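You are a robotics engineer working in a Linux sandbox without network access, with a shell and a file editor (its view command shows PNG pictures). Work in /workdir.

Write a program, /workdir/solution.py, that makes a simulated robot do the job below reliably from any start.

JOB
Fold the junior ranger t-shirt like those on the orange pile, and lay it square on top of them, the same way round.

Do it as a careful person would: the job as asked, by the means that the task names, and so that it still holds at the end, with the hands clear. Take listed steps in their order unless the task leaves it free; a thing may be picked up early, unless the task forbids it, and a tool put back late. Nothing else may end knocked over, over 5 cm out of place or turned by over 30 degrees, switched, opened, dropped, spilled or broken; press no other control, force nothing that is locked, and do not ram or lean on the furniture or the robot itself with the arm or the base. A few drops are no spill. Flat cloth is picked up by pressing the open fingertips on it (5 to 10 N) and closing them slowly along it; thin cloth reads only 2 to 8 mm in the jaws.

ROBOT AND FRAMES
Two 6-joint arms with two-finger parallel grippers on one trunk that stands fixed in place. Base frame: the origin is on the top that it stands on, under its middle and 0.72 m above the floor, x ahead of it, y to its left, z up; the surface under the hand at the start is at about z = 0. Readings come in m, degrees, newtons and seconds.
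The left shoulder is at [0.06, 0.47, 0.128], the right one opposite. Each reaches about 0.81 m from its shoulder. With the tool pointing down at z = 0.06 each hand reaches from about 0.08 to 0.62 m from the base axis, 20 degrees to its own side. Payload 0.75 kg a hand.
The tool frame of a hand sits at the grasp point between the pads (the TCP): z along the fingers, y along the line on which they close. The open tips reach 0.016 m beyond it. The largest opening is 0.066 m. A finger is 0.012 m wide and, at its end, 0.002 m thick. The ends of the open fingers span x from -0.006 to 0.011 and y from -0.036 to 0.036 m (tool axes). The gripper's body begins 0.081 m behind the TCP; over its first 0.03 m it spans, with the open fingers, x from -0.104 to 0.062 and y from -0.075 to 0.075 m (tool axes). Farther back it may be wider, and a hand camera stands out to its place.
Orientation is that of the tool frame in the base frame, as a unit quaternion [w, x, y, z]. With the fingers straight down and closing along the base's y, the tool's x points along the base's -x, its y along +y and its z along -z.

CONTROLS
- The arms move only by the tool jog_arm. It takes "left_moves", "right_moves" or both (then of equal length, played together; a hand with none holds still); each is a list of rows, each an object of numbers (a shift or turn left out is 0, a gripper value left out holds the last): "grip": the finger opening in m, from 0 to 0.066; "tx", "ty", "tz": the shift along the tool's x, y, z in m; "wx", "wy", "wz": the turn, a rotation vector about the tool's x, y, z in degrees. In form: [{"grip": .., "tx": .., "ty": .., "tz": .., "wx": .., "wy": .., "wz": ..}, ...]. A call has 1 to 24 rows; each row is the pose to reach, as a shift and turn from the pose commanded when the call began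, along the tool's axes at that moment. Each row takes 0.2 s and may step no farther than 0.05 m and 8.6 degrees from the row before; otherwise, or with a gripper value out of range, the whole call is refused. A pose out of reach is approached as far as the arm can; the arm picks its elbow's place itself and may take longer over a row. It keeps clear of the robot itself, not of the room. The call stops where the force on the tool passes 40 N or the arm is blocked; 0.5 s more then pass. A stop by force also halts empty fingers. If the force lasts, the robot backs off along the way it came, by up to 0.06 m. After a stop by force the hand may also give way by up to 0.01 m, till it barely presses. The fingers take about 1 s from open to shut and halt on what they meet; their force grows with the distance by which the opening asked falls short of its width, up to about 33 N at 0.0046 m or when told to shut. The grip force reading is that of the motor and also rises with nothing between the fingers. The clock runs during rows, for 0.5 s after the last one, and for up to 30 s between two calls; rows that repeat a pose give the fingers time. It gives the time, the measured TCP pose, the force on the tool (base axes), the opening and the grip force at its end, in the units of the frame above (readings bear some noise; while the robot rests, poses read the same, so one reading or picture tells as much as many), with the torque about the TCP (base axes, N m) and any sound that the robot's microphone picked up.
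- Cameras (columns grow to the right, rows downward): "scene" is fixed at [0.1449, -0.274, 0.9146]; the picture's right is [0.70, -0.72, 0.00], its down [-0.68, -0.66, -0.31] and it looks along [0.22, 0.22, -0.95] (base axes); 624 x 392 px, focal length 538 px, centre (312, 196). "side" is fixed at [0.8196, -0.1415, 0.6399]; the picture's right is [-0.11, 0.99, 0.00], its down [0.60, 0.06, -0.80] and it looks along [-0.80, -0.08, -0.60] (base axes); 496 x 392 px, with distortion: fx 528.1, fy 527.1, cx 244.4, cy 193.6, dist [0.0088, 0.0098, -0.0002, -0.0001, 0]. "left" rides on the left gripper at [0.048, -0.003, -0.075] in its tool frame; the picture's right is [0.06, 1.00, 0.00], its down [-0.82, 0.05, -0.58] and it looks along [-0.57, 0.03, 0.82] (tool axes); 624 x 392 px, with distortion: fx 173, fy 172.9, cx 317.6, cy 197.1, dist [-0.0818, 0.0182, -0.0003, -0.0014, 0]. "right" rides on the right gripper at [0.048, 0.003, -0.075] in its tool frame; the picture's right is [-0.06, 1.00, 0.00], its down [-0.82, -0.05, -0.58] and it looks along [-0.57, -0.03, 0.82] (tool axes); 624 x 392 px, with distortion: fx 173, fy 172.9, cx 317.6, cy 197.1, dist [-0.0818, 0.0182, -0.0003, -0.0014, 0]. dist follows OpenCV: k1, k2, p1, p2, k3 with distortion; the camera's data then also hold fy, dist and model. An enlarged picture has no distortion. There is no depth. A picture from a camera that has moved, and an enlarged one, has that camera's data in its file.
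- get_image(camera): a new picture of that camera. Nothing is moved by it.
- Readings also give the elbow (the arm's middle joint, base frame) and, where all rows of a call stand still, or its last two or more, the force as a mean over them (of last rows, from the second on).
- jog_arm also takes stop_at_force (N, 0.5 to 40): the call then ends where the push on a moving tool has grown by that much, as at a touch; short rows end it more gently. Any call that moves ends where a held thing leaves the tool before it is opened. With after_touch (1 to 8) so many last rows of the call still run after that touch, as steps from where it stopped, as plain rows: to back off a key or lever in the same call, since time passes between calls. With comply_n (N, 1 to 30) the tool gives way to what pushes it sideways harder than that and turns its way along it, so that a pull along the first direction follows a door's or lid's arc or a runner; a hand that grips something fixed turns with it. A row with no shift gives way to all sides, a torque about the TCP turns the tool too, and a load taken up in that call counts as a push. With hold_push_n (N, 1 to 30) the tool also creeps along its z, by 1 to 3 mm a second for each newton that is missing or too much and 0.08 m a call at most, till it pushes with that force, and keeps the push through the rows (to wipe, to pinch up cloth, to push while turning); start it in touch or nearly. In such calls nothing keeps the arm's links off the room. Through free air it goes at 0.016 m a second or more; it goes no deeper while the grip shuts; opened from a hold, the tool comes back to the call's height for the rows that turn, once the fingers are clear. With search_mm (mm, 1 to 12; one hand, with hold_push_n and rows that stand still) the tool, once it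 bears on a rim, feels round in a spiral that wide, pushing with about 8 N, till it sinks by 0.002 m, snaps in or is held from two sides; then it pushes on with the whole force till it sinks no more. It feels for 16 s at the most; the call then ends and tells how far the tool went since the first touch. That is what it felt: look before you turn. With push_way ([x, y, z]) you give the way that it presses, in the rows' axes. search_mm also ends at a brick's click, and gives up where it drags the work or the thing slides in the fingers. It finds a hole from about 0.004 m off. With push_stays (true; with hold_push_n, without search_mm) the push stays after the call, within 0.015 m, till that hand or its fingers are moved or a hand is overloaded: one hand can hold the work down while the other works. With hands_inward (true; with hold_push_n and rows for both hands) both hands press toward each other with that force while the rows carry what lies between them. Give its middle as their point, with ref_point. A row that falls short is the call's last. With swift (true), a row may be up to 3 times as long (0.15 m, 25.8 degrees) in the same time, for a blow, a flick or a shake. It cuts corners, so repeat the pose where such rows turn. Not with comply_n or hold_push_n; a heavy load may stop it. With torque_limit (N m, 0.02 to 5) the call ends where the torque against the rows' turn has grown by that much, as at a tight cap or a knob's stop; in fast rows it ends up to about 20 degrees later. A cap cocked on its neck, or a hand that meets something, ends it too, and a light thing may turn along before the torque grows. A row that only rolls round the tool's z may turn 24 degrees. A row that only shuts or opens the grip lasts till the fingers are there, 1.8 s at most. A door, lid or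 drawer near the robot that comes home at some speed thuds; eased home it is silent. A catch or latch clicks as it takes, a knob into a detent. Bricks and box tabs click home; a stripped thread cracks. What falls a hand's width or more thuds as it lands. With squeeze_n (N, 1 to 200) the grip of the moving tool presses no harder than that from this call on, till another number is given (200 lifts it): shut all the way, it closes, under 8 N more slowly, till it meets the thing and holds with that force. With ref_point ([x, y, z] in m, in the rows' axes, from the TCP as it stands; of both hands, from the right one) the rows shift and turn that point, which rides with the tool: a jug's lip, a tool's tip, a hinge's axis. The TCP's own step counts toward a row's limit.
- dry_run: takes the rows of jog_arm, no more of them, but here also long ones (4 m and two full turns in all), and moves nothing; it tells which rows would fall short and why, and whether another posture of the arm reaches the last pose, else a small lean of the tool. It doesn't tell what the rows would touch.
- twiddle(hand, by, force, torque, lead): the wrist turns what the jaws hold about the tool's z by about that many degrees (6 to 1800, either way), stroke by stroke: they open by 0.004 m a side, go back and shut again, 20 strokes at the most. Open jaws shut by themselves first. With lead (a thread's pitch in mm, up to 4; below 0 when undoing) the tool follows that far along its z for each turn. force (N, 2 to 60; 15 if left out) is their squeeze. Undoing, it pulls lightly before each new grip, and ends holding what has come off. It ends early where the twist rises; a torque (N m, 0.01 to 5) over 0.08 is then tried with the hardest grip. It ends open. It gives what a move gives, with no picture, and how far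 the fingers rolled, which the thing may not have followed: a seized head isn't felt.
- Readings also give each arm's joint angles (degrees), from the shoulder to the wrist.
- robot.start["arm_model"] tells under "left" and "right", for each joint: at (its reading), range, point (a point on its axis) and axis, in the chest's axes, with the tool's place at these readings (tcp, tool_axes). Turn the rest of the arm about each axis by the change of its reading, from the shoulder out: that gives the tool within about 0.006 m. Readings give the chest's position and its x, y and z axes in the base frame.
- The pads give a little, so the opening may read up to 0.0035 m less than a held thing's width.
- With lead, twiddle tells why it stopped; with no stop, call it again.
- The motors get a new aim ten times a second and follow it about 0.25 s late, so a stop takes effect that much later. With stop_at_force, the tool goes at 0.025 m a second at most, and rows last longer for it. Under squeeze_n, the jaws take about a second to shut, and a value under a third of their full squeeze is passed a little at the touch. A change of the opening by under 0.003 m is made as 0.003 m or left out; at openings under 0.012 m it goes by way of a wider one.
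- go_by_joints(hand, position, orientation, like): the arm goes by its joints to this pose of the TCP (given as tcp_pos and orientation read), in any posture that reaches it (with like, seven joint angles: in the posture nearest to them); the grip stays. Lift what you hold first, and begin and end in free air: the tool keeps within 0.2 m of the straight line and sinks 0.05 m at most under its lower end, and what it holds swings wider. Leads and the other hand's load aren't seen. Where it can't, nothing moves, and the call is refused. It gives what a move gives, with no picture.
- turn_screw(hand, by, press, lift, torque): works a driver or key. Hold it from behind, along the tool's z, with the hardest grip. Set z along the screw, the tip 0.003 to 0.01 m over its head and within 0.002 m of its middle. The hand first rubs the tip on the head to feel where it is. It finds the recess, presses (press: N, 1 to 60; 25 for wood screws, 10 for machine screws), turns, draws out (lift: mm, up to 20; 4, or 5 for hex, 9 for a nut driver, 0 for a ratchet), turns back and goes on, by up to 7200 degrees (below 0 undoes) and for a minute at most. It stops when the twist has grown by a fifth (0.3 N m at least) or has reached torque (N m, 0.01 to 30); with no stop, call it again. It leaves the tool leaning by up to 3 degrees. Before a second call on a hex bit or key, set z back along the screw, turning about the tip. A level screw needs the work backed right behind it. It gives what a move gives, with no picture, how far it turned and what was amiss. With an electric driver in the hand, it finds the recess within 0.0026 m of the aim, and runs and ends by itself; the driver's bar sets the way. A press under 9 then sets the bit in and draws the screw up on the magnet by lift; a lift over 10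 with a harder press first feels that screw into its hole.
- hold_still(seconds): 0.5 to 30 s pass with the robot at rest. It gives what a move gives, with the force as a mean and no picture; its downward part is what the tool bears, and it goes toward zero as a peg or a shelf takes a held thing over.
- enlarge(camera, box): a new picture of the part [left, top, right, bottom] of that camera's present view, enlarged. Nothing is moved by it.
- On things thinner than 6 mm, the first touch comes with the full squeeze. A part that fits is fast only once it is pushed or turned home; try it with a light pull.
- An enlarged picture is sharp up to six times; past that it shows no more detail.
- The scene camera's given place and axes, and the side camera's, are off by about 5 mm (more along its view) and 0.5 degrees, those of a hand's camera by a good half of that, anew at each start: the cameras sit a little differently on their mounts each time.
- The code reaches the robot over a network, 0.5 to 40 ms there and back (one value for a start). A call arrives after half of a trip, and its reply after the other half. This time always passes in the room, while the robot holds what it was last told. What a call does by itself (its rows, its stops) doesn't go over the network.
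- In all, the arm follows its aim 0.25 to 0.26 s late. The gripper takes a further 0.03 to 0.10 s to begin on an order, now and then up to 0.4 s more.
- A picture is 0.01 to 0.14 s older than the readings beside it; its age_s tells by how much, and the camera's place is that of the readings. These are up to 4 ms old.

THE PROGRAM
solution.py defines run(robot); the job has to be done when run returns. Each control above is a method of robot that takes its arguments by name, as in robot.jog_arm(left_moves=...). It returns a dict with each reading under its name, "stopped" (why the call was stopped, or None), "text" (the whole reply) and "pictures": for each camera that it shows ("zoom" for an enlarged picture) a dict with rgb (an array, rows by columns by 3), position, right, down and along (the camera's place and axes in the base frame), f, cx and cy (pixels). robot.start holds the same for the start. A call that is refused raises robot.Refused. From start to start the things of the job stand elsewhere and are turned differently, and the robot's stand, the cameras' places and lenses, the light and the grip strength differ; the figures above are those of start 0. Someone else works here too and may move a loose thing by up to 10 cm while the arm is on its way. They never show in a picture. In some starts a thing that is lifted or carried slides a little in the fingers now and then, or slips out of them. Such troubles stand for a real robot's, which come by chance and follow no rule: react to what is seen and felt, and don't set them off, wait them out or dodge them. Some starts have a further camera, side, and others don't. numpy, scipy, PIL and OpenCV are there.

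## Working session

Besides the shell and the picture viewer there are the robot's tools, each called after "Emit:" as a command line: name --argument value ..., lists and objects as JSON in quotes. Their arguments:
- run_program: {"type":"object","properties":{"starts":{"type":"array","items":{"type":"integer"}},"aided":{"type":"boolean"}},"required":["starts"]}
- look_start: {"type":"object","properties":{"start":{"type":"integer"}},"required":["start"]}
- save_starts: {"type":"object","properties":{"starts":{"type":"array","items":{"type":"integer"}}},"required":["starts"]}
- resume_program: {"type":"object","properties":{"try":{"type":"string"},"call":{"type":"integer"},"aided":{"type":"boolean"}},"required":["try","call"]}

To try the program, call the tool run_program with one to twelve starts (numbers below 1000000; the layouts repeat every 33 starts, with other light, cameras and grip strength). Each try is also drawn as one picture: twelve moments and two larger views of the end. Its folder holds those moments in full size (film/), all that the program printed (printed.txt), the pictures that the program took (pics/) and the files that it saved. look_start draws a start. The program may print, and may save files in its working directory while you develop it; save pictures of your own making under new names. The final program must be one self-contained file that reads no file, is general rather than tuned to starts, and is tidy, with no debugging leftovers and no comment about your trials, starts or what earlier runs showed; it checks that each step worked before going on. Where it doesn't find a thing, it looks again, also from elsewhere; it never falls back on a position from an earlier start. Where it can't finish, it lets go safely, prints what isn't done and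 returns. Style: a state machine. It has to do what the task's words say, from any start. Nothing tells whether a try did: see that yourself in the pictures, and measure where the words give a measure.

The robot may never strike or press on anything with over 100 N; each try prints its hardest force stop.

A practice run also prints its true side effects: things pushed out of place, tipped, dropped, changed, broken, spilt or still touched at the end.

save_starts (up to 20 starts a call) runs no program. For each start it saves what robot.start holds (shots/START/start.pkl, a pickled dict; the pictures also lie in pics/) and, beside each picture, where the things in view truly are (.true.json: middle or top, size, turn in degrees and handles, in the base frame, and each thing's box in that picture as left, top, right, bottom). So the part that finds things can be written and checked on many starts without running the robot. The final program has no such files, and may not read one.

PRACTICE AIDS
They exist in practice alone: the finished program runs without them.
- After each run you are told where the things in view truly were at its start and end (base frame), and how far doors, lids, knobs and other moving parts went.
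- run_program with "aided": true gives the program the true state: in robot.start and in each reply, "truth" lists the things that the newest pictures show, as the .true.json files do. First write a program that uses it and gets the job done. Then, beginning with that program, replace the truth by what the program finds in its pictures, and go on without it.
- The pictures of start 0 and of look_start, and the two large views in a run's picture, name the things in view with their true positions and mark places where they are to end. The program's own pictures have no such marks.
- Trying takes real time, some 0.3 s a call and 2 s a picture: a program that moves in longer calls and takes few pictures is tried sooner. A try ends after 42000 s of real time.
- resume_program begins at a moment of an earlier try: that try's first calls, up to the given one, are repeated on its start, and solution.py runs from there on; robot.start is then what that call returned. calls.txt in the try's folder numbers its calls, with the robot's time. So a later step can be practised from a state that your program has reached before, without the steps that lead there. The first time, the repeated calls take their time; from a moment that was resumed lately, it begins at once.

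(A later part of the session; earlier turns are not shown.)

Emit:
run_program --starts '[1,10,12,16,17,2,9,14,23,32,18,26]' --aided true

```text
start 1: the program ran to its end; ended at 195 s after 131 calls; force stops 1, the hardest at 51 N; side effects: none; picture: runs/012_start1/film.png
truly, at the start (base frame, m): orange t-shirt middle [0.264, -0.101, 0.002], its own corners (two of the hem, then the upper outer ends) [[0.525, -0.216, 0.002], [0.456, 0.11, 0.002], [0.099, 0.122, 0.003], [0.204, -0.372, 0.003]], the middle of its top edge [0.066, -0.143, 0.002], 100% lying open; folded orange t-shirt middle [0.283, 0.332, 0.031], turned 112.0 degrees; folded orange t-shirt middle [0.286, 0.329, 0.01], turned 110.0 degrees
truly, at the end (base frame, m): orange t-shirt middle [0.287, 0.326, 0.054], its own corners (two of the hem, then the upper outer ends) [[0.22, 0.296, 0.043], [0.199, 0.317, 0.043], [0.276, 0.28, 0.042], [0.244, 0.363, 0.052]], the middle of its top edge [0.177, 0.279, 0.042], 29% lying open; folded orange t-shirt middle [0.283, 0.322, 0.031], turned 109.0 degrees; folded orange t-shirt middle [0.28, 0.316, 0.01], turned 109.0 degrees

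start 10: the program ran to its end; ended at 139 s after 91 calls; force stops 6, the hardest at 47 N; side effects: ranger pile was pushed out of place; picture: runs/012_start10/film.png
truly, at the start (base frame, m): orange t-shirt middle [0.264, -0.101, 0.002], its own corners (two of the hem, then the upper outer ends) [[0.525, -0.216, 0.002], [0.456, 0.11, 0.002], [0.099, 0.122, 0.003], [0.204, -0.372, 0.003]], the middle of its top edge [0.066, -0.143, 0.002], 100% lying open; folded orange t-shirt middle [0.271, 0.313, 0.031], turned 111.0 degrees; folded orange t-shirt middle [0.273, 0.308, 0.01], turned 108.0 degrees
truly, at the end (base frame, m): orange t-shirt middle [0.27, -0.131, 0.007], its own corners (two of the hem, then the upper outer ends) [[0.435, -0.235, 0.002], [0.111, -0.237, 0.002], [0.082, -0.124, 0.001], [0.453, -0.141, 0.001]], the middle of its top edge [0.264, -0.244, 0.006], 55% lying open; folded orange t-shirt middle [0.254, 0.198, 0.031], turned 113.0 degrees; folded orange t-shirt middle [0.253, 0.209, 0.01], turned 110.0 degrees
FAIL fetch_pile Trouble('the pile could not be brought within reach of both hands')

start 12: the program ran to its end; ended at 134 s after 91 calls; force stops 5, the hardest at 58 N; side effects: ranger pile was pushed out of place; picture: runs/012_start12/film.png
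truly, at the start (base frame, m): orange t-shirt middle [0.264, -0.101, 0.002], its own corners (two of the hem, then the upper outer ends) [[0.525, -0.216, 0.002], [0.456, 0.11, 0.002], [0.099, 0.122, 0.003], [0.204, -0.372, 0.003]], the middle of its top edge [0.066, -0.143, 0.002], 100% lying open; folded orange t-shirt middle [0.335, 0.38, 0.031], turned 92.0 degrees; folded orange t-shirt middle [0.336, 0.377, 0.01], turned 89.0 degrees
truly, at the end (base frame, m): orange t-shirt middle [0.275, -0.128, 0.008], its own corners (two of the hem, then the upper outer ends) [[0.436, -0.226, 0.002], [0.153, -0.2, 0.001], [0.097, -0.123, 0.001], [0.475, -0.171, 0.001]], the middle of its top edge [0.269, -0.242, 0.007], 51% lying open; folded orange t-shirt middle [0.289, 0.313, 0.031], turned 99.0 degrees; folded orange t-shirt middle [0.309, 0.315, 0.01], turned 95.0 degrees
FAIL fetch_pile Trouble('the pile could not be brought within reach of both hands')

start 16: the program ran to its end; ended at 187 s after 131 calls; force stops 0; side effects: ranger pile was pushed out of place; picture: runs/012_start16/film.png
truly, at the start (base frame, m): orange t-shirt middle [0.264, -0.101, 0.002], its own corners (two of the hem, then the upper outer ends) [[0.525, -0.216, 0.002], [0.456, 0.11, 0.002], [0.099, 0.122, 0.003], [0.204, -0.372, 0.003]], the middle of its top edge [0.066, -0.143, 0.002], 100% lying open; folded orange t-shirt middle [0.338, 0.371, 0.031], turned 71.0 degrees; folded orange t-shirt middle [0.34, 0.365, 0.01], turned 68.0 degrees
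truly, at the end (base frame, m): orange t-shirt middle [0.343, 0.369, 0.055], its own corners (two of the hem, then the upper outer ends) [[0.238, 0.371, 0.043], [0.269, 0.394, 0.043], [0.341, 0.343, 0.043], [0.319, 0.422, 0.06]], the middle of its top edge [0.234, 0.402, 0.047], 28% lying open; folded orange t-shirt middle [0.329, 0.368, 0.031], turned 68.0 degrees; folded orange t-shirt middle [0.317, 0.293, 0.01], turned 76.0 degrees

start 17: the program ran to its end; ended at 139 s after 91 calls; force stops 5, the hardest at 57 N; side effects: ranger pile was pushed out of place; picture: runs/012_start17/film.png
truly, at the start (base frame, m): orange t-shirt middle [0.264, -0.101, 0.002], its own corners (two of the hem, then the upper outer ends) [[0.525, -0.216, 0.002], [0.456, 0.11, 0.002], [0.099, 0.122, 0.003], [0.204, -0.372, 0.003]], the middle of its top edge [0.066, -0.143, 0.002], 100% lying open; folded orange t-shirt middle [0.286, 0.334, 0.031], turned 99.0 degrees; folded orange t-shirt middle [0.287, 0.325, 0.01], turned 97.0 degrees
truly, at the end (base frame, m): orange t-shirt middle [0.278, -0.128, 0.007], its own corners (two of the hem, then the upper outer ends) [[0.438, -0.22, 0.007], [0.154, -0.199, 0.002], [0.083, -0.135, 0.001], [0.49, -0.178, 0.005]], the middle of its top edge [0.28, -0.243, 0.003], 54% lying open; folded orange t-shirt middle [0.255, 0.246, 0.031], turned 105.0 degrees; folded orange t-shirt middle [0.253, 0.245, 0.01], turned 102.0 degrees
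FAIL fetch_pile Trouble('the pile could not be brought within reach of both hands')

start 2: the program ran to its end; ended at 188 s after 131 calls; force stops 0; side effects: ranger pile was pushed out of place; picture: runs/012_start2/film.png
truly, at the start (base frame, m): orange t-shirt middle [0.264, -0.101, 0.002], its own corners (two of the hem, then the upper outer ends) [[0.525, -0.216, 0.002], [0.456, 0.11, 0.002], [0.099, 0.122, 0.003], [0.204, -0.372, 0.003]], the middle of its top edge [0.066, -0.143, 0.002], 100% lying open; folded orange t-shirt middle [0.348, 0.357, 0.031], turned 79.0 degrees; folded orange t-shirt middle [0.35, 0.357, 0.01], turned 76.0 degrees
truly, at the end (base frame, m): orange t-shirt middle [0.361, 0.345, 0.054], its own corners (two of the hem, then the upper outer ends) [[0.279, 0.36, 0.043], [0.278, 0.396, 0.043], [0.31, 0.32, 0.043], [0.354, 0.397, 0.052]], the middle of its top edge [0.246, 0.368, 0.043], 29% lying open; folded orange t-shirt middle [0.348, 0.339, 0.031], turned 76.0 degrees; folded orange t-shirt middle [0.34, 0.27, 0.01], turned 77.0 degrees

start 9: the program ran to its end; ended at 144 s after 92 calls; force stops 1, the hardest at 40 N; side effects: ranger pile was pushed out of place; picture: runs/012_start9/film.png
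truly, at the start (base frame, m): orange t-shirt middle [0.264, -0.101, 0.002], its own corners (two of the hem, then the upper outer ends) [[0.525, -0.216, 0.002], [0.456, 0.11, 0.002], [0.099, 0.122, 0.003], [0.204, -0.372, 0.003]], the middle of its top edge [0.066, -0.143, 0.002], 100% lying open; folded orange t-shirt middle [0.361, 0.287, 0.031], turned 110.0 degrees; folded orange t-shirt middle [0.363, 0.282, 0.01], turned 107.0 degrees
truly, at the end (base frame, m): orange t-shirt middle [0.268, -0.135, 0.007], its own corners (two of the hem, then the upper outer ends) [[0.431, -0.236, 0.002], [0.106, -0.229, 0.002], [0.097, -0.133, 0.001], [0.439, -0.16, 0.001]], the middle of its top edge [0.257, -0.25, 0.004], 54% lying open; folded orange t-shirt middle [0.264, 0.183, 0.031], turned 84.0 degrees; folded orange t-shirt middle [0.277, 0.181, 0.01], turned 74.0 degrees
FAIL fetch_pile Trouble('the pile could not be brought within reach of both hands')

start 14: the program ran to its end; ended at 186 s after 137 calls; force stops 4, the hardest at 63 N; side effects: none; picture: runs/012_start14/film.png
truly, at the start (base frame, m): orange t-shirt middle [0.264, -0.101, 0.002], its own corners (two of the hem, then the upper outer ends) [[0.525, -0.216, 0.002], [0.456, 0.11, 0.002], [0.099, 0.122, 0.003], [0.204, -0.372, 0.003]], the middle of its top edge [0.066, -0.143, 0.002], 100% lying open; folded orange t-shirt middle [0.271, 0.258, 0.031], turned 80.0 degrees; folded orange t-shirt middle [0.273, 0.259, 0.01], turned 78.0 degrees
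truly, at the end (base frame, m): orange t-shirt middle [0.279, 0.247, 0.051], its own corners (two of the hem, then the upper outer ends) [[0.184, 0.244, 0.043], [0.187, 0.302, 0.043], [0.232, 0.228, 0.043], [0.267, 0.298, 0.051]], the middle of its top edge [0.166, 0.259, 0.044], 30% lying open; folded orange t-shirt middle [0.271, 0.242, 0.031], turned 80.0 degrees; folded orange t-shirt middle [0.269, 0.246, 0.01], turned 78.0 degrees

start 23: the program ran to its end; ended at 185 s after 131 calls; force stops 1, the hardest at 54 N; side effects: ranger pile was pushed out of place; picture: runs/012_start23/film.png
truly, at the start (base frame, m): orange t-shirt middle [0.264, -0.101, 0.002], its own corners (two of the hem, then the upper outer ends) [[0.525, -0.216, 0.002], [0.456, 0.11, 0.002], [0.099, 0.122, 0.003], [0.204, -0.372, 0.003]], the middle of its top edge [0.066, -0.143, 0.002], 100% lying open; folded orange t-shirt middle [0.291, 0.358, 0.031], turned 81.0 degrees; folded orange t-shirt middle [0.292, 0.36, 0.01], turned 79.0 degrees
truly, at the end (base frame, m): orange t-shirt middle [0.286, 0.358, 0.049], its own corners (two of the hem, then the upper outer ends) [[0.188, 0.352, 0.043], [0.207, 0.385, 0.036], [0.241, 0.318, 0.048], [0.265, 0.411, 0.037]], the middle of its top edge [0.172, 0.372, 0.038], 28% lying open; folded orange t-shirt middle [0.281, 0.344, 0.03], turned 79.0 degrees; folded orange t-shirt middle [0.267, 0.254, 0.01], turned 84.0 degrees

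start 32: the program ran to its end; ended at 200 s after 138 calls; force stops 2, the hardest at 40 N; side effects: none; picture: runs/012_start32/film.png
truly, at the start (base frame, m): orange t-shirt middle [0.264, -0.101, 0.002], its own corners (two of the hem, then the upper outer ends) [[0.525, -0.216, 0.002], [0.456, 0.11, 0.002], [0.099, 0.122, 0.003], [0.204, -0.372, 0.003]], the middle of its top edge [0.066, -0.143, 0.002], 100% lying open; folded orange t-shirt middle [0.323, 0.246, 0.031], turned 113.0 degrees; folded orange t-shirt middle [0.325, 0.244, 0.01], turned 110.0 degrees
truly, at the end (base frame, m): orange t-shirt middle [0.334, 0.235, 0.053], its own corners (two of the hem, then the upper outer ends) [[0.251, 0.175, 0.043], [0.254, 0.223, 0.043], [0.332, 0.188, 0.043], [0.272, 0.252, 0.051]], the middle of its top edge [0.227, 0.189, 0.044], 30% lying open; folded orange t-shirt middle [0.32, 0.228, 0.031], turned 111.0 degrees; folded orange t-shirt middle [0.359, 0.238, 0.01], turned 107.0 degrees

start 18: the program ran to its end; ended at 253 s after 180 calls; force stops 0; side effects: ranger pile was pushed out of place; picture: runs/012_start18/film.png
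truly, at the start (base frame, m): orange t-shirt middle [0.264, -0.101, 0.002], its own corners (two of the hem, then the upper outer ends) [[0.525, -0.216, 0.002], [0.456, 0.11, 0.002], [0.099, 0.122, 0.003], [0.204, -0.372, 0.003]], the middle of its top edge [0.066, -0.143, 0.002], 100% lying open; folded orange t-shirt middle [0.371, 0.34, 0.031], turned 95.0 degrees; folded orange t-shirt middle [0.371, 0.334, 0.01], turned 92.0 degrees
truly, at the end (base frame, m): orange t-shirt middle [0.402, 0.28, 0.036], its own corners (two of the hem, then the upper outer ends) [[0.358, 0.352, 0.043], [0.377, 0.365, 0.043], [0.346, 0.279, 0.044], [0.427, 0.32, 0.059]], the middle of its top edge [0.362, 0.371, 0.049], 25% lying open; folded orange t-shirt middle [0.369, 0.387, 0.031], turned 18.0 degrees; folded orange t-shirt middle [0.366, 0.384, 0.01], turned 24.0 degrees
FAIL return_pile Trouble('the pile was not found')

start 26: the program ran to its end; ended at 147 s after 91 calls; force stops 2, the hardest at 45 N; side effects: ranger pile was pushed out of place; picture: runs/012_start26/film.png
truly, at the start (base frame, m): orange t-shirt middle [0.264, -0.101, 0.002], its own corners (two of the hem, then the upper outer ends) [[0.525, -0.216, 0.002], [0.456, 0.11, 0.002], [0.099, 0.122, 0.003], [0.204, -0.372, 0.003]], the middle of its top edge [0.066, -0.143, 0.002], 100% lying open; folded orange t-shirt middle [0.31, 0.275, 0.031], turned 112.0 degrees; folded orange t-shirt middle [0.313, 0.272, 0.01], turned 110.0 degrees
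truly, at the end (base frame, m): orange t-shirt middle [0.275, -0.131, 0.007], its own corners (two of the hem, then the upper outer ends) [[0.442, -0.233, 0.002], [0.119, -0.24, 0.002], [0.096, -0.133, 0.001], [0.481, -0.164, 0.001]], the middle of its top edge [0.269, -0.242, 0.006], 54% lying open; folded orange t-shirt middle [0.242, 0.174, 0.031], turned 119.0 degrees; folded orange t-shirt middle [0.261, 0.2, 0.01], turned 113.0 degrees
FAIL fetch_pile Trouble('the pile could not be brought within reach of both hands')
```

```bash
cd /workdir && cat dev/h.py && for s in 10 12; do echo == $s; cat runs/012_start$s/log.txt | cut -c1-260 | sed -n 1,200p; done
```

```text
import time, pickle, traceback
_t0=time.time(); _S={'state':'','n':0}; _rec={'views':[],'loc':[],'truth':[]}
np.set_printoptions(suppress=True, precision=3, linewidth=170)
def _log(*x): open('log.txt','a').write(' '.join(map(str,x))+'\n')
class _Spy:
    def __init__(s,r): s.r=r; s.start=r.start; s.Refused=r.Refused; s.pic=None; s.last=r.start
    def _t(s,rep):
        if rep.get('truth'): _rec['truth'].append((_S['state'],rep.get('clock'),rep['truth']))
    def jog_arm(s,**k): s.last=s.r.jog_arm(**k); return s.last
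    def get_image(s,camera):
        rep=s.r.get_image(camera=camera); s.pic=rep['pictures'][camera]; s._t(rep); _S['truth']=rep.get('truth'); return rep
_vi=View.__init__
def _vinit(s,hands,camera):
    _vi(s,hands,camera); d={k:v for k,v in s.__dict__.items() if k in('camera','position','axes','lens','distortion','tcp','jacobian')}
    d['rgb']=hands.robot.pic.get('rgb'); d['state']=_S['state']; d['truth']=_S.get('truth'); s.id=len(_rec['views']); _rec['views'].append(d)
View.__init__=_vinit
_loc=locate
def _g(g): return 'None' if g is None else f'c{g.centre[:2]} h{g.heading:.1f} L{g.length:.3f} W{g.width:.3f} t{g.thickness:.3f} sup{g.support:.2f} sh{g.sharpness:.2f}'
def locate(views,errors,garment,other=None,stretch=0.003):
    t=time.process_time(); g=_loc(views,errors,garment,other,stretch)
    tr=[(x['centre'][:2],x.get('yaw')) for x in (_rec['views'][views[-1].id]['truth'] or []) if ('size' in x)==(garment.thickness>0.015)]
    _log('  LOC',[v.id for v in views],_g(g),f'{time.process_time()-t:.1f}s',tr[:2])
    _rec['loc'].append(dict(state=_S['state'],ids=[v.id for v in views],errors=errors.copy(),garment=dict(garment.__dict__),other=other and dict(other.__dict__),stretch=stretch,found=g and dict(g.__dict__))); return g
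_play=Hands.play
def _p(s,tracks,**k):
    try: _play(s,tracks,**k)
    finally:
        r=s.robot.last; o=f'[{time.time()-_t0:4.0f} {r["clock"]:.0f}] {_S["state"][:9]} {r.get("stopped") or ""}'
        for h in tracks:
            a=s.arms[h]; p=a.point(0); goal=tracks[h][-1][0]; e='' if goal is None else np.round((p-goal[0])*1000).astype(int)
            o+=f' | {h[0]} {p} e{e} F{np.round(r.get(h+"_force",0)).astype(int)} w{a.width*1000:.1f} d{a.drop*1000:.0f}'
        _log(o)
        odd=[l for l in r.get('text','').split('\n') if 'short' in l or 'body' in l or 'sound' in l]
        if odd: _log('   ODD',odd)
    if _S['state'] in SNAP:
        try: s.robot.r.get_image(camera='side')
        except Exception: pass
Hands.play=_p
def _wrap(name):
    f=getattr(Job,name)
    def g(s):
        _S['state']=name; _S['job']=s; _log('STATE',name)
        if name in STOP: return None
        return f(s)
    g.__name__=name; setattr(Job,name,g)
for _n in [n for n in ('survey','measure_pile','take_middle','halve','fetch_pile','take_side','stack','inspect','tidy','return_pile','finish') if hasattr(Job,n)]: _wrap(_n)
_pp=Job.push_pile
def _push(s,*a): _log('  PUSH',np.array(a)); _pp(s,*a); _log('  expect',_g(s.pile))
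Job.push_pile=_push
_run=run
def run(robot):
    S=which(robot); globals().get('T',{}).update(VAR.get(S,{})); _log(S,VAR.get(S))
    try: _run(_Spy(robot))
    except Exception as e:
        print('FAIL',_S['state'],repr(e)[:150]); _log(traceback.format_exc())
    for v in _rec['views']: v['rgb']=None if v['rgb'] is None else cv2.imencode('.png',v['rgb'])[1]
    _rec['var']=VAR.get(S); pickle.dump(_rec,open('rec.pkl','wb'))
== 10
10 {'low': 0.16, 'over': 0.03, 'arc': -0.015}
STATE survey
[   2 3] survey  | l [0.297 0.501 0.295] e[-3  1 -5] F[-5 -2 -7] w66.0 d0 | r [ 0.33  -0.518  0.223] e[0 2 3] F[0 0 5] w66.0 d0
  LOC [0] c[ 0.271 -0.099] h12.1 L0.446 W0.332 t0.004 sup1.00 sh0.97 0.3s [([0.264, -0.101], None)]
[   6 6] survey  | l [0.277 0.1   0.142] e[-3  2  2] F[-6  9 -3] w66.0 d0 | r [ 0.246 -0.28   0.14 ] e[-2 -3  0] F[-6 -5 -2] w66.0 d0
[  10 9] survey  | l [0.417 0.04  0.092] e[-3 -1  2] F[-12  14  -3] w66.0 d0 | r [ 0.121 -0.083  0.088] e[ 2 -3 -2] F[-1 -9 -1] w66.0 d0
[  13 10] survey  | l [0.419 0.039 0.152] e[-1 -1  2] F[-10  12  -4] w66.0 d0 | r [ 0.121 -0.082  0.138] e[  2  -2 -12] F[ 0  1 -6] w66.0 d0
  LOC [0, 1, 2, 3, 4] c[ 0.273 -0.099] h12.5 L0.448 W0.333 t0.004 sup1.00 sh0.96 0.2s [([0.264, -0.101], None)]
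STATE measure_pile
[  15 13] measure_p  | l [0.299 0.502 0.293] e[-1  2 -7] F[ 1 -1 -5] w66.0 d0 | r [ 0.328 -0.519  0.218] e[-2  1 -2] F[-7  3 -5] w66.0 d0
  LOC [5, 6] c[0.271 0.311] h20.4 L0.203 W0.173 t0.042 sup0.99 sh0.62 0.3s [([0.271, 0.313], 111.0), ([0.273, 0.308], 108.0)]
[  20 16] measure_p  | l [0.271 0.311 0.134] e[-1  0  4] F[1 0 4] w66.0 d0
[  23 19] measure_p  | l [0.27  0.31  0.105] e F[1 1 4] w66.0 d0
[  26 22] measure_p  | l [0.269 0.309 0.078] e F[0 1 4] w66.0 d0
[  29 26] measure_p  | l [0.268 0.307 0.053] e F[ 1 -1  5] w66.0 d0
[  35 29] measure_p  | l [0.268 0.307 0.05 ] e F[0 0 8] w66.0 d0
[  37 30] measure_p  | l [0.264 0.31  0.101] e[-4  2 -9] F[ 2  0 -6] w66.0 d0
[  39 32] measure_p  | l [0.264 0.322 0.333] e[-4  2  3] F[-5  4 -7] w66.0 d0
[  41 33] measure_p  | l [0.286 0.269 0.334] e[-2  5  4] F[-5  5 -8] w66.0 d0
  LOC [7, 8, 5] c[0.27  0.311] h20.8 L0.215 W0.175 t0.042 sup0.99 sh0.80 0.3s [([0.271, 0.313], 111.0), ([0.273, 0.308], 108.0)]
STATE take_middle
[  44 35] take_midd  | l [0.241 0.048 0.148] e[-1  5  8] F[-3 10 -2] w66.0 d0 | r [ 0.303 -0.243  0.14 ] e[-2 -3  0] F[-5 -5 -1] w66.0 d0
  LOC [9, 10, 11] c[ 0.273 -0.099] h12.5 L0.447 W0.334 t0.004 sup1.00 sh0.97 0.1s [([0.264, -0.101], None)]
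[  49 37] take_midd  | l [0.243 0.043 0.039] e[ 1 -1 11] F[ 1 -1  3] w40.1 d0 | r [ 0.308 -0.24   0.033] e[3 1 5] F[1 1 4] w40.1 d0
[  98 40] take_midd  | l [0.244 0.042 0.016] e F[ 0  0 10] w40.1 d0 | r [ 0.31  -0.238  0.014] e F[ 1 -1 24] w40.1 d0
[ 147 41] take_midd  | l [0.244 0.041 0.016] e F[ 2 -2 12] w40.1 d0 | r [ 0.31  -0.238  0.014] e F[1 1 7] w39.4 d0
[ 388 47] take_midd  | l [0.243 0.039 0.018] e F[-2  4 12] w3.1 d-2 | r [ 0.308 -0.238  0.018] e F[ 0  0 14] w4.1 d-4
[ 433 48] take_midd  | l [0.239 0.047 0.041] e[ -2   3 -22] F[ 0 -2 -6] w3.1 d-2 | r [ 0.303 -0.243  0.049] e[ -2  -2 -14] F[ 0  2 -6] w4.1 d-4
STATE halve
[ 508 50] halve  | l [0.242 0.042 0.288] e[-2  2 10] F[-6 14 -9] w3.1 d-2 | r [ 0.306 -0.24   0.281] e[0 0 4] F[-4 -4 -7] w4.1 d-4
[ 622 54] halve  | l [ 0.124 -0.264  0.265] e[1 3 8] F[-4 20 -3] w3.1 d-2 | r [ 0.41  -0.283  0.271] e[ 0 -1  9] F[-5 -3 -1] w3.7 d-4
[ 684 56] halve  | l [ 0.128 -0.149  0.118] e[ 0  1 -3] F[  3 -18  -1] w3.1 d-2 | r [ 0.414 -0.161  0.128] e[0 0 6] F[-12 -14  -3] w3.7 d-4
[ 752 59] halve  | l [ 0.133 -0.031  0.034] e[ 1 -1  6] F[  2 -12  -4] w3.1 d-2 | r [ 0.419 -0.045  0.031] e[ 1 -2  1] F[ -9 -10   2] w3.7 d-4
[ 775 60] halve  | l [ 0.132 -0.03   0.034] e F[ 1 -8 -4] w29.9 d-2 | r [ 0.418 -0.044  0.03 ] e F[ -9 -10   1] w29.9 d-4
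[ 794 62] halve  | l [ 0.134 -0.011  0.137] e[1 3 4] F[-1  2 -5] w29.9 d-2 | r [ 0.417 -0.038  0.122] e[  2   0 -16] F[ 7  9 -2] w29.9 d-4
[ 797 66] halve  | l [0.297 0.501 0.307] e[-3  1  7] F[-5 -4 -6] w66.0 d-2 | r [ 0.329 -0.519  0.214] e[-1  1 -6] F[ 2  0 -4] w66.0 d-4
  LOC [12, 13, 14] c[ 0.271 -0.141] h88.5 L0.229 W0.327 t0.010 sup0.57 sh0.63 0.1s [([0.27, -0.131], None)]
STATE fetch_pile
[ 802 68] fetch_pil  | l [0.274 0.296 0.341] e[-3  4 11] F[-5  4 -7] w66.0 d-2
  LOC [15] c[0.27  0.311] h21.1 L0.218 W0.175 t0.042 sup0.91 sh0.85 0.1s [([0.27, 0.313], 111.0), ([0.272, 0.309], 108.0)]
  PUSH [-90.      0.191  -9.14 ]
[ 804 70] fetch_pil  | l [0.262 0.45  0.139] e[-3  0 12] F[0 0 4] w66.0 d-2
[ 805 71] fetch_pil  | l [0.255 0.417 0.042] e[-1 -2 11] F[7 2 0] w66.0 d-2
[ 808 72] fetch_pil stopped in row 4 (left hand): the force on the tool passed its limit at 47 N (the readings are from after the stop); the commanded pose is now the measured one | l [0.253 0.399 0.037] e[-55 170   8] F[2 0 0] w66.0 d-2
[ 809 74] fetch_pil  | l [0.235 0.437 0.155] e[-2 -1 -4] F[ 0 -1 -5] w66.0 d-2
[ 811 76] fetch_pil  | l [0.277 0.293 0.325] e[ 0  0 -5] F[-6  3 -7] w66.0 d-2
  LOC [16] c[0.273 0.296] h21.5 L0.220 W0.178 t0.042 sup0.86 sh0.70 0.1s [([0.273, 0.297], 112.0), ([0.273, 0.305], 108.0)]
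  PUSH [-90.      0.176  -9.476]
[ 813 78] fetch_pil  | l [0.259 0.434 0.129] e[-1  0  2] F[0 0 4] w66.0 d-2
[ 815 80] fetch_pil  | l [0.254 0.404 0.033] e[2 3 2] F[ 1  6 10] w65.6 d-2
[ 817 81] fetch_pil stopped in row 4 (left hand): the force on the tool passed its limit at 43 N (the readings are from after the stop); the commanded pose is now the measured one | l [0.257 0.392 0.034] e[-51 161   5] F[ 0 -1  0] w66.0 d-2
[ 818 83] fetch_pil  | l [0.236 0.426 0.152] e[-3 -1 -5] F[ 1 -2 -6] w66.0 d-2
[ 820 84] fetch_pil  | l [0.28  0.278 0.326] e[-1  0 -4] F[-5  5 -6] w66.0 d-2
  LOC [17] c[0.272 0.278] h18.4 L0.221 W0.178 t0.042 sup0.86 sh0.70 0.1s [([0.272, 0.279], 109.0), ([0.272, 0.284], 105.0)]
  PUSH [-90.      0.158  -6.373]
[ 822 86] fetch_pil  | l [0.253 0.411 0.127] e[ 0 -1  1] F[1 1 4] w66.0 d-2
[ 824 88] fetch_pil  | l [0.241 0.38  0.032] e[-2  0  1] F[-1  1  4] w66.0 d-2
[ 826 89] fetch_pil stopped in row 3 (left hand): the force on the tool passed its limit at 40 N (the readings are from after the stop); the commanded pose is now the measured one | l [0.252 0.363 0.031] e[-44 135   2] F[ 6 -3 -3] w66.0 d-2
[ 828 91] fetch_pil  | l [0.234 0.407 0.148] e[-3 -1 -4] F[ 1 -1 -6] w66.0 d-2
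[ 832 93] fetch_pil  | l [0.275 0.26  0.326] e[-2  2 -4] F[-4  5 -6] w66.0 d-2
  LOC [18] c[0.282 0.257] h20.6 L0.221 W0.179 t0.042 sup0.82 sh0.72 0.1s [([0.283, 0.258], 111.0), ([0.283, 0.265], 108.0)]
  PUSH [-90.      0.135  -8.607]
[ 834 95] fetch_pil  | l [0.241 0.383 0.128] e[-2  1  1] F[ 5 -1  3] w66.0 d-2
[ 836 96] fetch_pil  | l [0.251 0.361 0.033] e[0 2 2] F[0 2 7] w66.0 d-2
[ 838 97] fetch_pil stopped in row 3 (left hand): the force on the tool passed its limit at 40 N (the readings are from after the stop); the commanded pose is now the measured one | l [0.256 0.353 0.033] e[-49 122   4] F[ 4 -2 -2] w66.0 d-2
[ 839 99] fetch_pil  | l [0.236 0.397 0.149] e[-3 -1 -5] F[ 1 -1 -4] w66.0 d-2
[ 840 101] fetch_pil  | l [0.288 0.239 0.326] e[-1  1 -4] F[-5  4 -7] w66.0 d-2
  LOC [19] c[0.287 0.247] h20.3 L0.221 W0.179 t0.042 sup0.85 sh0.77 0.1s [([0.288, 0.249], 111.0), ([0.288, 0.255], 108.0)]
  PUSH [180.      0.028   0.   ]
[ 844 104] fetch_pil  | l [0.429 0.304 0.125] e[-3  3 -2] F[-10   4  -1] w66.0 d-2
[ 846 106] fetch_pil  | l [0.41  0.297 0.025] e[ 2  5 -6] F[12 -4 -2] w66.0 d-2
[ 848 107] fetch_pil  | l [0.381 0.286 0.029] e[2 5 0] F[12 -3  0] w66.0 d-2
[ 849 108] fetch_pil  | l [0.406 0.292 0.141] e[-2  1 -5] F[ 2 -1 -5] w66.0 d-2
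  expect c[0.261 0.237] h20.3 L0.221 W0.179 t0.042 sup0.85 sh0.77
[ 852 112] fetch_pil  | l [0.27  0.216 0.325] e[ 2 -2 -5] F[ 1  0 -5] w66.0 d-2
  LOC [20] c[0.26  0.235] h23.2 L0.220 W0.178 t0.042 sup0.82 sh0.78 0.1s [([0.261, 0.237], 114.0), ([0.26, 0.245], 110.0)]
  PUSH [-90.      0.119 -11.172]
[ 854 114] fetch_pil  | l [0.235 0.365 0.134] e[1 0 7] F[ 5 -2  3] w66.0 d-2
[ 856 115] fetch_pil  | l [0.23  0.337 0.039] e[2 1 8] F[0 0 4] w66.0 d-2
[ 857 116] fetch_pil stopped in row 3 (left hand): the force on the tool passed its limit at 46 N (the readings are from after the stop); the commanded pose is now the measured one | l [0.235 0.328 0.036] e[-50 102   7] F[ 2 -1 -3] w66.0 d-2
[ 858 118] fetch_pil  | l [0.217 0.365 0.156] e[-3  0 -4] F[ 0 -1 -5] w66.0 d-2
[ 860 120] fetch_pil  | l [0.265 0.216 0.329] e[-3 -1 -1] F[-4  6 -7] w66.0 d-2
  LOC [21] c[0.263 0.223] h21.6 L0.221 W0.180 t0.042 sup0.86 sh0.73 0.1s [([0.264, 0.224], 112.0), ([0.263, 0.234], 109.0)]
  PUSH [180.     0.02   0.  ]
[ 863 123] fetch_pil  | l [0.405 0.28  0.13 ] e[-1 -1  3] F[-4  2  2] w66.0 d-2
[ 865 125] fetch_pil  | l [0.386 0.273 0.028] e[ 3  3 -2] F[13 -3 -1] w66.0 d-2
[ 867 126] fetch_pil  | l [0.366 0.267 0.031] e[6 5 2] F[11 -2  4] w66.0 d-2
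[ 868 127] fetch_pil  | l [0.388 0.273 0.139] e[-2 -1 -8] F[ 0  0 -6] w66.0 d-2
  expect c[0.244 0.216] h21.6 L0.221 W0.180 t0.042 sup0.86 sh0.73
[ 870 130] fetch_pil  | l [0.251 0.195 0.324] e[ 0 -2 -6] F[ 1 -1 -4] w66.0 d-2
  LOC [22] c[0.248 0.213] h24.9 L0.221 W0.180 t0.042 sup0.84 sh0.73 0.1s [([0.25, 0.214], 115.0), ([0.249, 0.226], 112.0)]
  PUSH [-90.      0.097 -12.893]
[ 872 132] fetch_pil  | l [0.219 0.343 0.132] e[1 0 4] F[ 5 -4  2] w66.0 d-2
[ 874 134] fetch_pil  | l [0.22  0.317 0.036] e[2 1 5] F[0 2 8] w66.0 d-2
[ 876 135] fetch_pil stopped in row 3 (left hand): the force on the tool passed its limit at 41 N (the readings are from after the stop); the commanded pose is now the measured one | l [0.226 0.307 0.035] e[-46  79   6] F[ 1 -2 -4] w66.0 d-2
[ 877 137] fetch_pil  | l [0.205 0.346 0.152] e[-3  0 -5] F[ 1 -1 -6] w66.0 d-2
[ 878 139] fetch_pil  | l [0.254 0.198 0.327] e[-2  3 -3] F[-4  6 -7] w66.0 d-2
  LOC [23] c[0.253 0.198] h22.7 L0.221 W0.180 t0.042 sup0.85 sh0.75 0.1s [([0.254, 0.198], 113.0), ([0.253, 0.209], 110.0)]
Traceback (most recent call last):
  File "solution.py", line 946, in run
    try: _run(_Spy(robot))
         ~~~~^^^^^^^^^^^^^
  File "solution.py", line 881, in run
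    Job(robot).run()
    ~~~~~~~~~~~~~~^^
  File "solution.py", line 877, in run
    state = state()
  File "solution.py", line 937, in g
    return f(s)
  File "solution.py", line 775, in fetch_pile
    raise Trouble("the pile could not be brought within reach of both hands")
<run_path>.Trouble: the pile could not be brought within reach of both hands

== 12
12 {'low': 0.16, 'over': 0.03, 'pat': 0.004}
STATE survey
[   2 3] survey  | l [0.299 0.503 0.295] e[-1  3 -5] F[-5 -2 -5] w66.0 d0 | r [ 0.329 -0.518  0.222] e[-1  2  2] F[0 1 4] w66.0 d0
  LOC [0] c[ 0.266 -0.102] h11.9 L0.444 W0.331 t0.004 sup0.89 sh0.98 0.3s [([0.264, -0.101], None)]
[   5 6] survey  | l [0.273 0.098 0.142] e[-3  4  2] F[-5  8 -3] w66.0 d0 | r [ 0.238 -0.284  0.143] e[-4 -3  3] F[-2 -4  0] w66.0 d0
[   9 8] survey  | l [0.413 0.037 0.093] e[-3  0  4] F[-12  14  -3] w66.0 d0 | r [ 0.115 -0.087  0.09 ] e[ 1 -4  0] F[-1 -7  0] w66.0 d0
[  11 10] survey  | l [0.413 0.037 0.151] e[-2  0  2] F[-11  14  -4] w66.0 d0 | r [ 0.116 -0.085  0.141] e[ 2 -2 -9] F[ 0  2 -5] w66.0 d0
  LOC [0, 1, 2, 3, 4] c[ 0.27  -0.101] h12.0 L0.445 W0.331 t0.004 sup0.99 sh0.96 0.2s [([0.264, -0.101], None)]
STATE measure_pile
[  14 13] measure_p  | l [0.299 0.503 0.292] e[-1  3 -8] F[ 1  0 -5] w66.0 d0 | r [ 0.328 -0.519  0.216] e[-2  1 -4] F[-5  1 -5] w66.0 d0
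  LOC [5, 6] c[0.335 0.378] h0.4 L0.214 W0.171 t0.042 sup1.01 sh0.67 0.2s [([0.335, 0.38], 92.0), ([0.336, 0.377], 89.0)]
[  18 15] measure_p  | l [0.333 0.379 0.134] e[-1  2  4] F[0 1 3] w66.0 d0
[  20 18] measure_p  | l [0.334 0.379 0.106] e F[0 0 5] w66.0 d0
[  23 21] measure_p  | l [0.334 0.377 0.08 ] e F[1 0 4] w66.0 d0
[  26 25] measure_p  | l [0.335 0.376 0.053] e F[1 0 6] w66.0 d0
[  33 28] measure_p  | l [0.335 0.376 0.049] e F[1 1 8] w66.0 d0
[  35 29] measure_p  | l [0.33  0.377 0.101] e[-4  2 -9] F[ 0  0 -6] w66.0 d0
[  36 31] measure_p  | l [0.33  0.393 0.334] e[-5  5  4] F[-5  2 -6] w66.0 d0
[  38 32] measure_p  | l [0.331 0.333 0.336] e[-4  5  6] F[-6  3 -7] w66.0 d0
  LOC [7, 8, 5] c[0.334 0.377] h2.1 L0.217 W0.176 t0.042 sup0.98 sh0.72 0.3s [([0.335, 0.38], 92.0), ([0.336, 0.377], 89.0)]
STATE take_middle
[  41 34] take_midd  | l [0.241 0.043 0.147] e[-2  3  7] F[-3 11 -3] w66.0 d0 | r [ 0.302 -0.244  0.14 ] e[-1 -2  0] F[-5 -4 -2] w66.0 d0
  LOC [9, 10, 11] c[ 0.27 -0.1 ] h12.0 L0.445 W0.334 t0.004 sup0.98 sh0.95 0.1s [([0.264, -0.101], None)]
[  45 36] take_midd  | l [0.242 0.042 0.04 ] e[-1 -1 12] F[ 1 -1  3] w39.9 d0 | r [ 0.304 -0.241  0.032] e[1 2 4] F[0 1 4] w39.9 d0
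[  77 38] take_midd  | l [0.242 0.042 0.014] e F[ 0 -2  5] w39.9 d0 | r [ 0.306 -0.239  0.017] e F[-1 -1 17] w40.3 d0
[ 110 39] take_midd  | l [0.243 0.04  0.014] e F[-1  1 14] w39.9 d0 | r [ 0.305 -0.239  0.018] e F[1 1 9] w39.9 d0
[ 205 41] take_midd  | l [0.242 0.039 0.018] e F[-4  4 11] w3.3 d-4 | r [ 0.305 -0.238  0.017] e F[-3 -4 16] w3.3 d-0
[ 248 42] take_midd  | l [0.239 0.047 0.04 ] e[ -3   4 -23] F[ 1 -3 -6] w3.0 d-4 | r [ 0.299 -0.243  0.047] e[ -3  -1 -16] F[ 0  1 -7] w3.3 d-0
STATE halve
[ 318 45] halve  | l [0.242 0.044 0.29 ] e[-2  4 12] F[ -6  12 -10] w3.0 d-4 | r [ 0.302 -0.24   0.282] e[-1 -1  3] F[-3 -2 -4] w3.3 d-0
[ 471 48] halve  | l [ 0.125 -0.263  0.266] e[1 5 7] F[-2 18 -4] w3.3 d-4 | r [ 0.409 -0.285  0.27 ] e[-1 -2  6] F[-5 -3 -2] w3.3 d-0
[ 535 50] halve  | l [ 0.128 -0.149  0.118] e[ 0  1 -4] F[  2 -19  -1] w3.0 d-4 | r [ 0.413 -0.159  0.127] e[-1  1  6] F[-11 -12  -3] w3.6 d-0
[ 623 53] halve  | l [ 0.134 -0.029  0.036] e[1 2 7] F[  4 -11  -4] w3.0 d-4 | r [ 0.418 -0.047  0.029] e[ 1 -3 -1] F[-11 -14   0] w3.3 d-0
[ 651 54] halve  | l [ 0.132 -0.029  0.036] e F[  1 -11  -4] w30.0 d-4 | r [ 0.418 -0.045  0.029] e F[-6 -6  1] w30.4 d-0
[ 677 56] halve  | l [ 0.136 -0.012  0.143] e[2 2 9] F[ 0  3 -4] w30.0 d-4 | r [ 0.414 -0.04   0.12 ] e[  0  -3 -18] F[ 4  6 -4] w30.4 d-0
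[ 680 60] halve  | l [0.3   0.502 0.309] e[0 2 9] F[-4 -2 -5] w66.0 d-4 | r [ 0.329 -0.519  0.215] e[-1  1 -5] F[ 1  0 -5] w66.0 d-0
  LOC [12, 13, 14] c[ 0.272 -0.141] h87.4 L0.225 W0.324 t0.010 sup0.62 sh0.64 0.1s [([0.275, -0.128], None)]
STATE fetch_pile
[ 684 61] fetch_pil  | l [0.334 0.363 0.341] e[-1  6 11] F[-6  2 -8] w66.0 d-4
  LOC [15] c[0.334 0.379] h1.8 L0.219 W0.175 t0.042 sup0.91 sh0.84 0.1s [([0.333, 0.381], 92.0), ([0.335, 0.377], 89.0)]
  PUSH [180.      0.032   0.   ]
[ 687 64] fetch_pil  | l [0.484 0.385 0.138] e[-3  1 11] F[-14   2  -3] w66.0 d-4
[ 689 66] fetch_pil  | l [0.46  0.383 0.033] e[-1  0  2] F[14 -2 -4] w66.0 d-4
[ 691 67] fetch_pil  | l [0.426 0.38  0.036] e[ 0 -1  7] F[11 -2  3] w66.0 d-4
[ 692 69] fetch_pil  | l [0.455 0.382 0.143] e[-2  0 -4] F[ 2 -1 -6] w66.0 d-4
  expect c[0.302 0.378] h1.8 L0.219 W0.175 t0.042 sup0.91 sh0.84
[ 694 72] fetch_pil  | l [0.304 0.361 0.334] e[2 4 4] F[ 3  0 -3] w66.0 d-4
  LOC [16] c[0.315 0.377] h3.2 L0.240 W0.176 t0.042 sup0.90 sh0.79 0.1s [([0.305, 0.38], 94.0), ([0.33, 0.376], 89.0)]
  PUSH [-90.      0.247   8.77 ]
[ 697 74] fetch_pil  | l [0.304 0.508 0.136] e[ 1 -1  9] F[ 0 -1  4] w66.0 d-4
[ 699 75] fetch_pil  | l [0.304 0.481 0.04 ] e[-1 -2  9] F[2 2 2] w66.0 d-4
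[ 701 77] fetch_pil stopped in row 4 (left hand): the force on the tool passed its limit at 41 N (the readings are from after the stop); the commanded pose is now the measured one | l [0.305 0.469 0.037] e[-16 237   8] F[-4 -2  1] w66.0 d-4
[ 702 78] fetch_pil  | l [0.298 0.518 0.151] e[-1  0 -6] F[ 2  0 -5] w66.0 d-4
[ 704 80] fetch_pil  | l [0.317 0.36  0.325] e[ 1  3 -5] F[-6  2 -7] w66.0 d-4
  LOC [17] c[0.322 0.357] h4.3 L0.242 W0.176 t0.042 sup0.86 sh0.73 0.1s [([0.312, 0.358], 95.0), ([0.335, 0.362], 90.0)]
  PUSH [180.     0.03   0.  ]
[ 707 83] fetch_pil  | l [0.484 0.371 0.125] e[-2  2 -2] F[-14   3  -2] w66.0 d-4
[ 709 85] fetch_pil  | l [0.461 0.372 0.019] e[  0   5 -12] F[14 -2 -3] w66.0 d-4
[ 711 86] fetch_pil  | l [0.429 0.37  0.032] e[2 6 4] F[13 -1 -1] w66.0 d-4
[ 713 88] fetch_pil  | l [0.459 0.368 0.144] e[ 0  2 -3] F[ 2 -1 -6] w66.0 d-4
  expect c[0.292 0.354] h4.3 L0.242 W0.176 t0.042 sup0.86 sh0.73
[ 715 91] fetch_pil  | l [0.299 0.336 0.334] e[5 2 4] F[ 2  0 -4] w66.0 d-4
  LOC [18] c[0.301 0.353] h7.3 L0.242 W0.175 t0.042 sup0.87 sh0.74 0.1s [([0.291, 0.353], 97.0), ([0.312, 0.356], 92.0)]
  PUSH [-90.      0.225   4.701]
[ 718 93] fetch_pil  | l [0.281 0.485 0.141] e[ 0  2 14] F[-1  0  5] w66.0 d-4
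[ 719 94] fetch_pil  | l [0.286 0.461 0.044] e[ 2  4 13] F[0 1 5] w66.0 d-4
[ 721 96] fetch_pil stopped in row 4 (left hand): the force on the tool passed its limit at 58 N (the readings are from after the stop); the commanded pose is now the measured one | l [0.287 0.453 0.037] e[-27 223   8] F[0 2 7] w66.0 d-4
[ 723 97] fetch_pil  | l [0.278 0.498 0.151] e[-3 -3 -6] F[ 2  0 -5] w66.0 d-4
[ 724 99] fetch_pil  | l [0.302 0.335 0.325] e[-1  2 -5] F[-5  3 -6] w66.0 d-4
  LOC [19] c[0.302 0.35 ] h7.8 L0.242 W0.176 t0.042 sup0.86 sh0.73 0.1s [([0.292, 0.35], 98.0), ([0.313, 0.354], 93.0)]
  PUSH [-90.      0.222   4.234]
[ 727 101] fetch_pil  | l [0.281 0.479 0.13 ] e[ 0 -2  3] F[0 1 4] w66.0 d-4
[ 728 103] fetch_pil  | l [0.286 0.457 0.034] e[1 3 3] F[0 3 9] w66.0 d-4
[ 730 104] fetch_pil stopped in row 3 (left hand): the force on the tool passed its limit at 40 N (the readings are from after the stop); the commanded pose is now the measured one | l [0.29  0.453 0.033] e[-26 222   5] F[ 2 -1 -2] w66.0 d-4
[ 731 105] fetch_pil  | l [0.277 0.498 0.15 ] e[-3 -1 -5] F[ 2  0 -6] w66.0 d-4
[ 733 107] fetch_pil  | l [0.303 0.332 0.328] e[-1  2 -2] F[-4  3 -7] w66.0 d-4
  LOC [20] c[0.305 0.343] h7.0 L0.242 W0.176 t0.042 sup0.84 sh0.75 0.1s [([0.295, 0.344], 97.0), ([0.315, 0.348], 92.0)]
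  PUSH [180.     0.02   0.  ]
[ 737 110] fetch_pil  | l [0.466 0.366 0.127] e[-3  3  0] F[-12   3  -2] w66.0 d-4
[ 738 112] fetch_pil  | l [0.441 0.364 0.022] e[-1  4 -9] F[15 -2 -4] w66.0 d-4
[ 740 113] fetch_pil  | l [0.421 0.361 0.03 ] e[1 4 1] F[13 -2 -2] w66.0 d-4
[ 742 114] fetch_pil  | l [0.45  0.363 0.142] e[-1  2 -5] F[ 2 -2 -5] w66.0 d-4
  expect c[0.285 0.341] h7.0 L0.242 W0.176 t0.042 sup0.84 sh0.75
[ 744 118] fetch_pil  | l [0.29  0.321 0.332] e[2 1 2] F[ 1  0 -4] w66.0 d-4
  LOC [21] c[0.287 0.338] h9.7 L0.242 W0.175 t0.042 sup0.85 sh0.73 0.1s [([0.278, 0.339], 100.0), ([0.299, 0.341], 95.0)]
  PUSH [-90.      0.214   2.255]
[ 746 119] fetch_pil  | l [0.268 0.47  0.136] e[1 2 9] F[0 0 3] w66.0 d-4
[ 748 121] fetch_pil  | l [0.268 0.444 0.04 ] e[ 0  2 10] F[1 1 4] w66.0 d-4
[ 750 122] fetch_pil stopped in row 3 (left hand): the force on the tool passed its limit at 54 N (the readings are from after the stop); the commanded pose is now the measured one | l [0.272 0.438 0.038] e[-33 209   9] F[1 2 8] w66.0 d-4
[ 751 124] fetch_pil  | l [0.26  0.484 0.154] e[-1 -1 -5] F[ 1  0 -6] w66.0 d-4
[ 753 126] fetch_pil  | l [0.29  0.319 0.326] e[ 0  0 -4] F[-5  4 -7] w66.0 d-4
  LOC [22] c[0.291 0.335] h10.5 L0.241 W0.175 t0.042 sup0.82 sh0.74 0.1s [([0.281, 0.334], 100.0), ([0.301, 0.338], 95.0)]
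  PUSH [-90.      0.21    1.463]
[ 755 128] fetch_pil  | l [0.264 0.465 0.128] e[-2  1  1] F[0 0 4] w66.0 d-4
[ 757 129] fetch_pil  | l [0.272 0.442 0.033] e[1 3 2] F[-5  8 17] w66.0 d-4
[ 759 130] fetch_pil stopped in row 4 (left hand): the force on the tool passed its limit at 42 N (the readings are from after the stop); the commanded pose is now the measured one | l [0.281 0.425 0.032] e[-29 195   3] F[ 7 -1 -3] w66.0 d-4
[ 760 132] fetch_pil  | l [0.265 0.47  0.147] e[-3  0 -5] F[ 2 -1 -5] w66.0 d-4
[ 761 134] fetch_pil  | l [0.288 0.315 0.328] e[-7  0 -2] F[-4  4 -6] w66.0 d-4
  LOC [23] c[0.298 0.313] h8.9 L0.241 W0.177 t0.042 sup0.83 sh0.72 0.1s [([0.289, 0.313], 99.0), ([0.309, 0.315], 95.0)]
Traceback (most recent call last):
  File "solution.py", line 946, in run
    try: _run(_Spy(robot))
         ~~~~^^^^^^^^^^^^^
  File "solution.py", line 881, in run
    Job(robot).run()
    ~~~~~~~~~~~~~~^^
  File "solution.py", line 877, in run
    state = state()
  File "solution.py", line 937, in g
    return f(s)
  File "solution.py", line 775, in fetch_pile
    raise Trouble("the pile could not be brought within reach of both hands")
<run_path>.Trouble: the pile could not be brought within reach of both hands
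```

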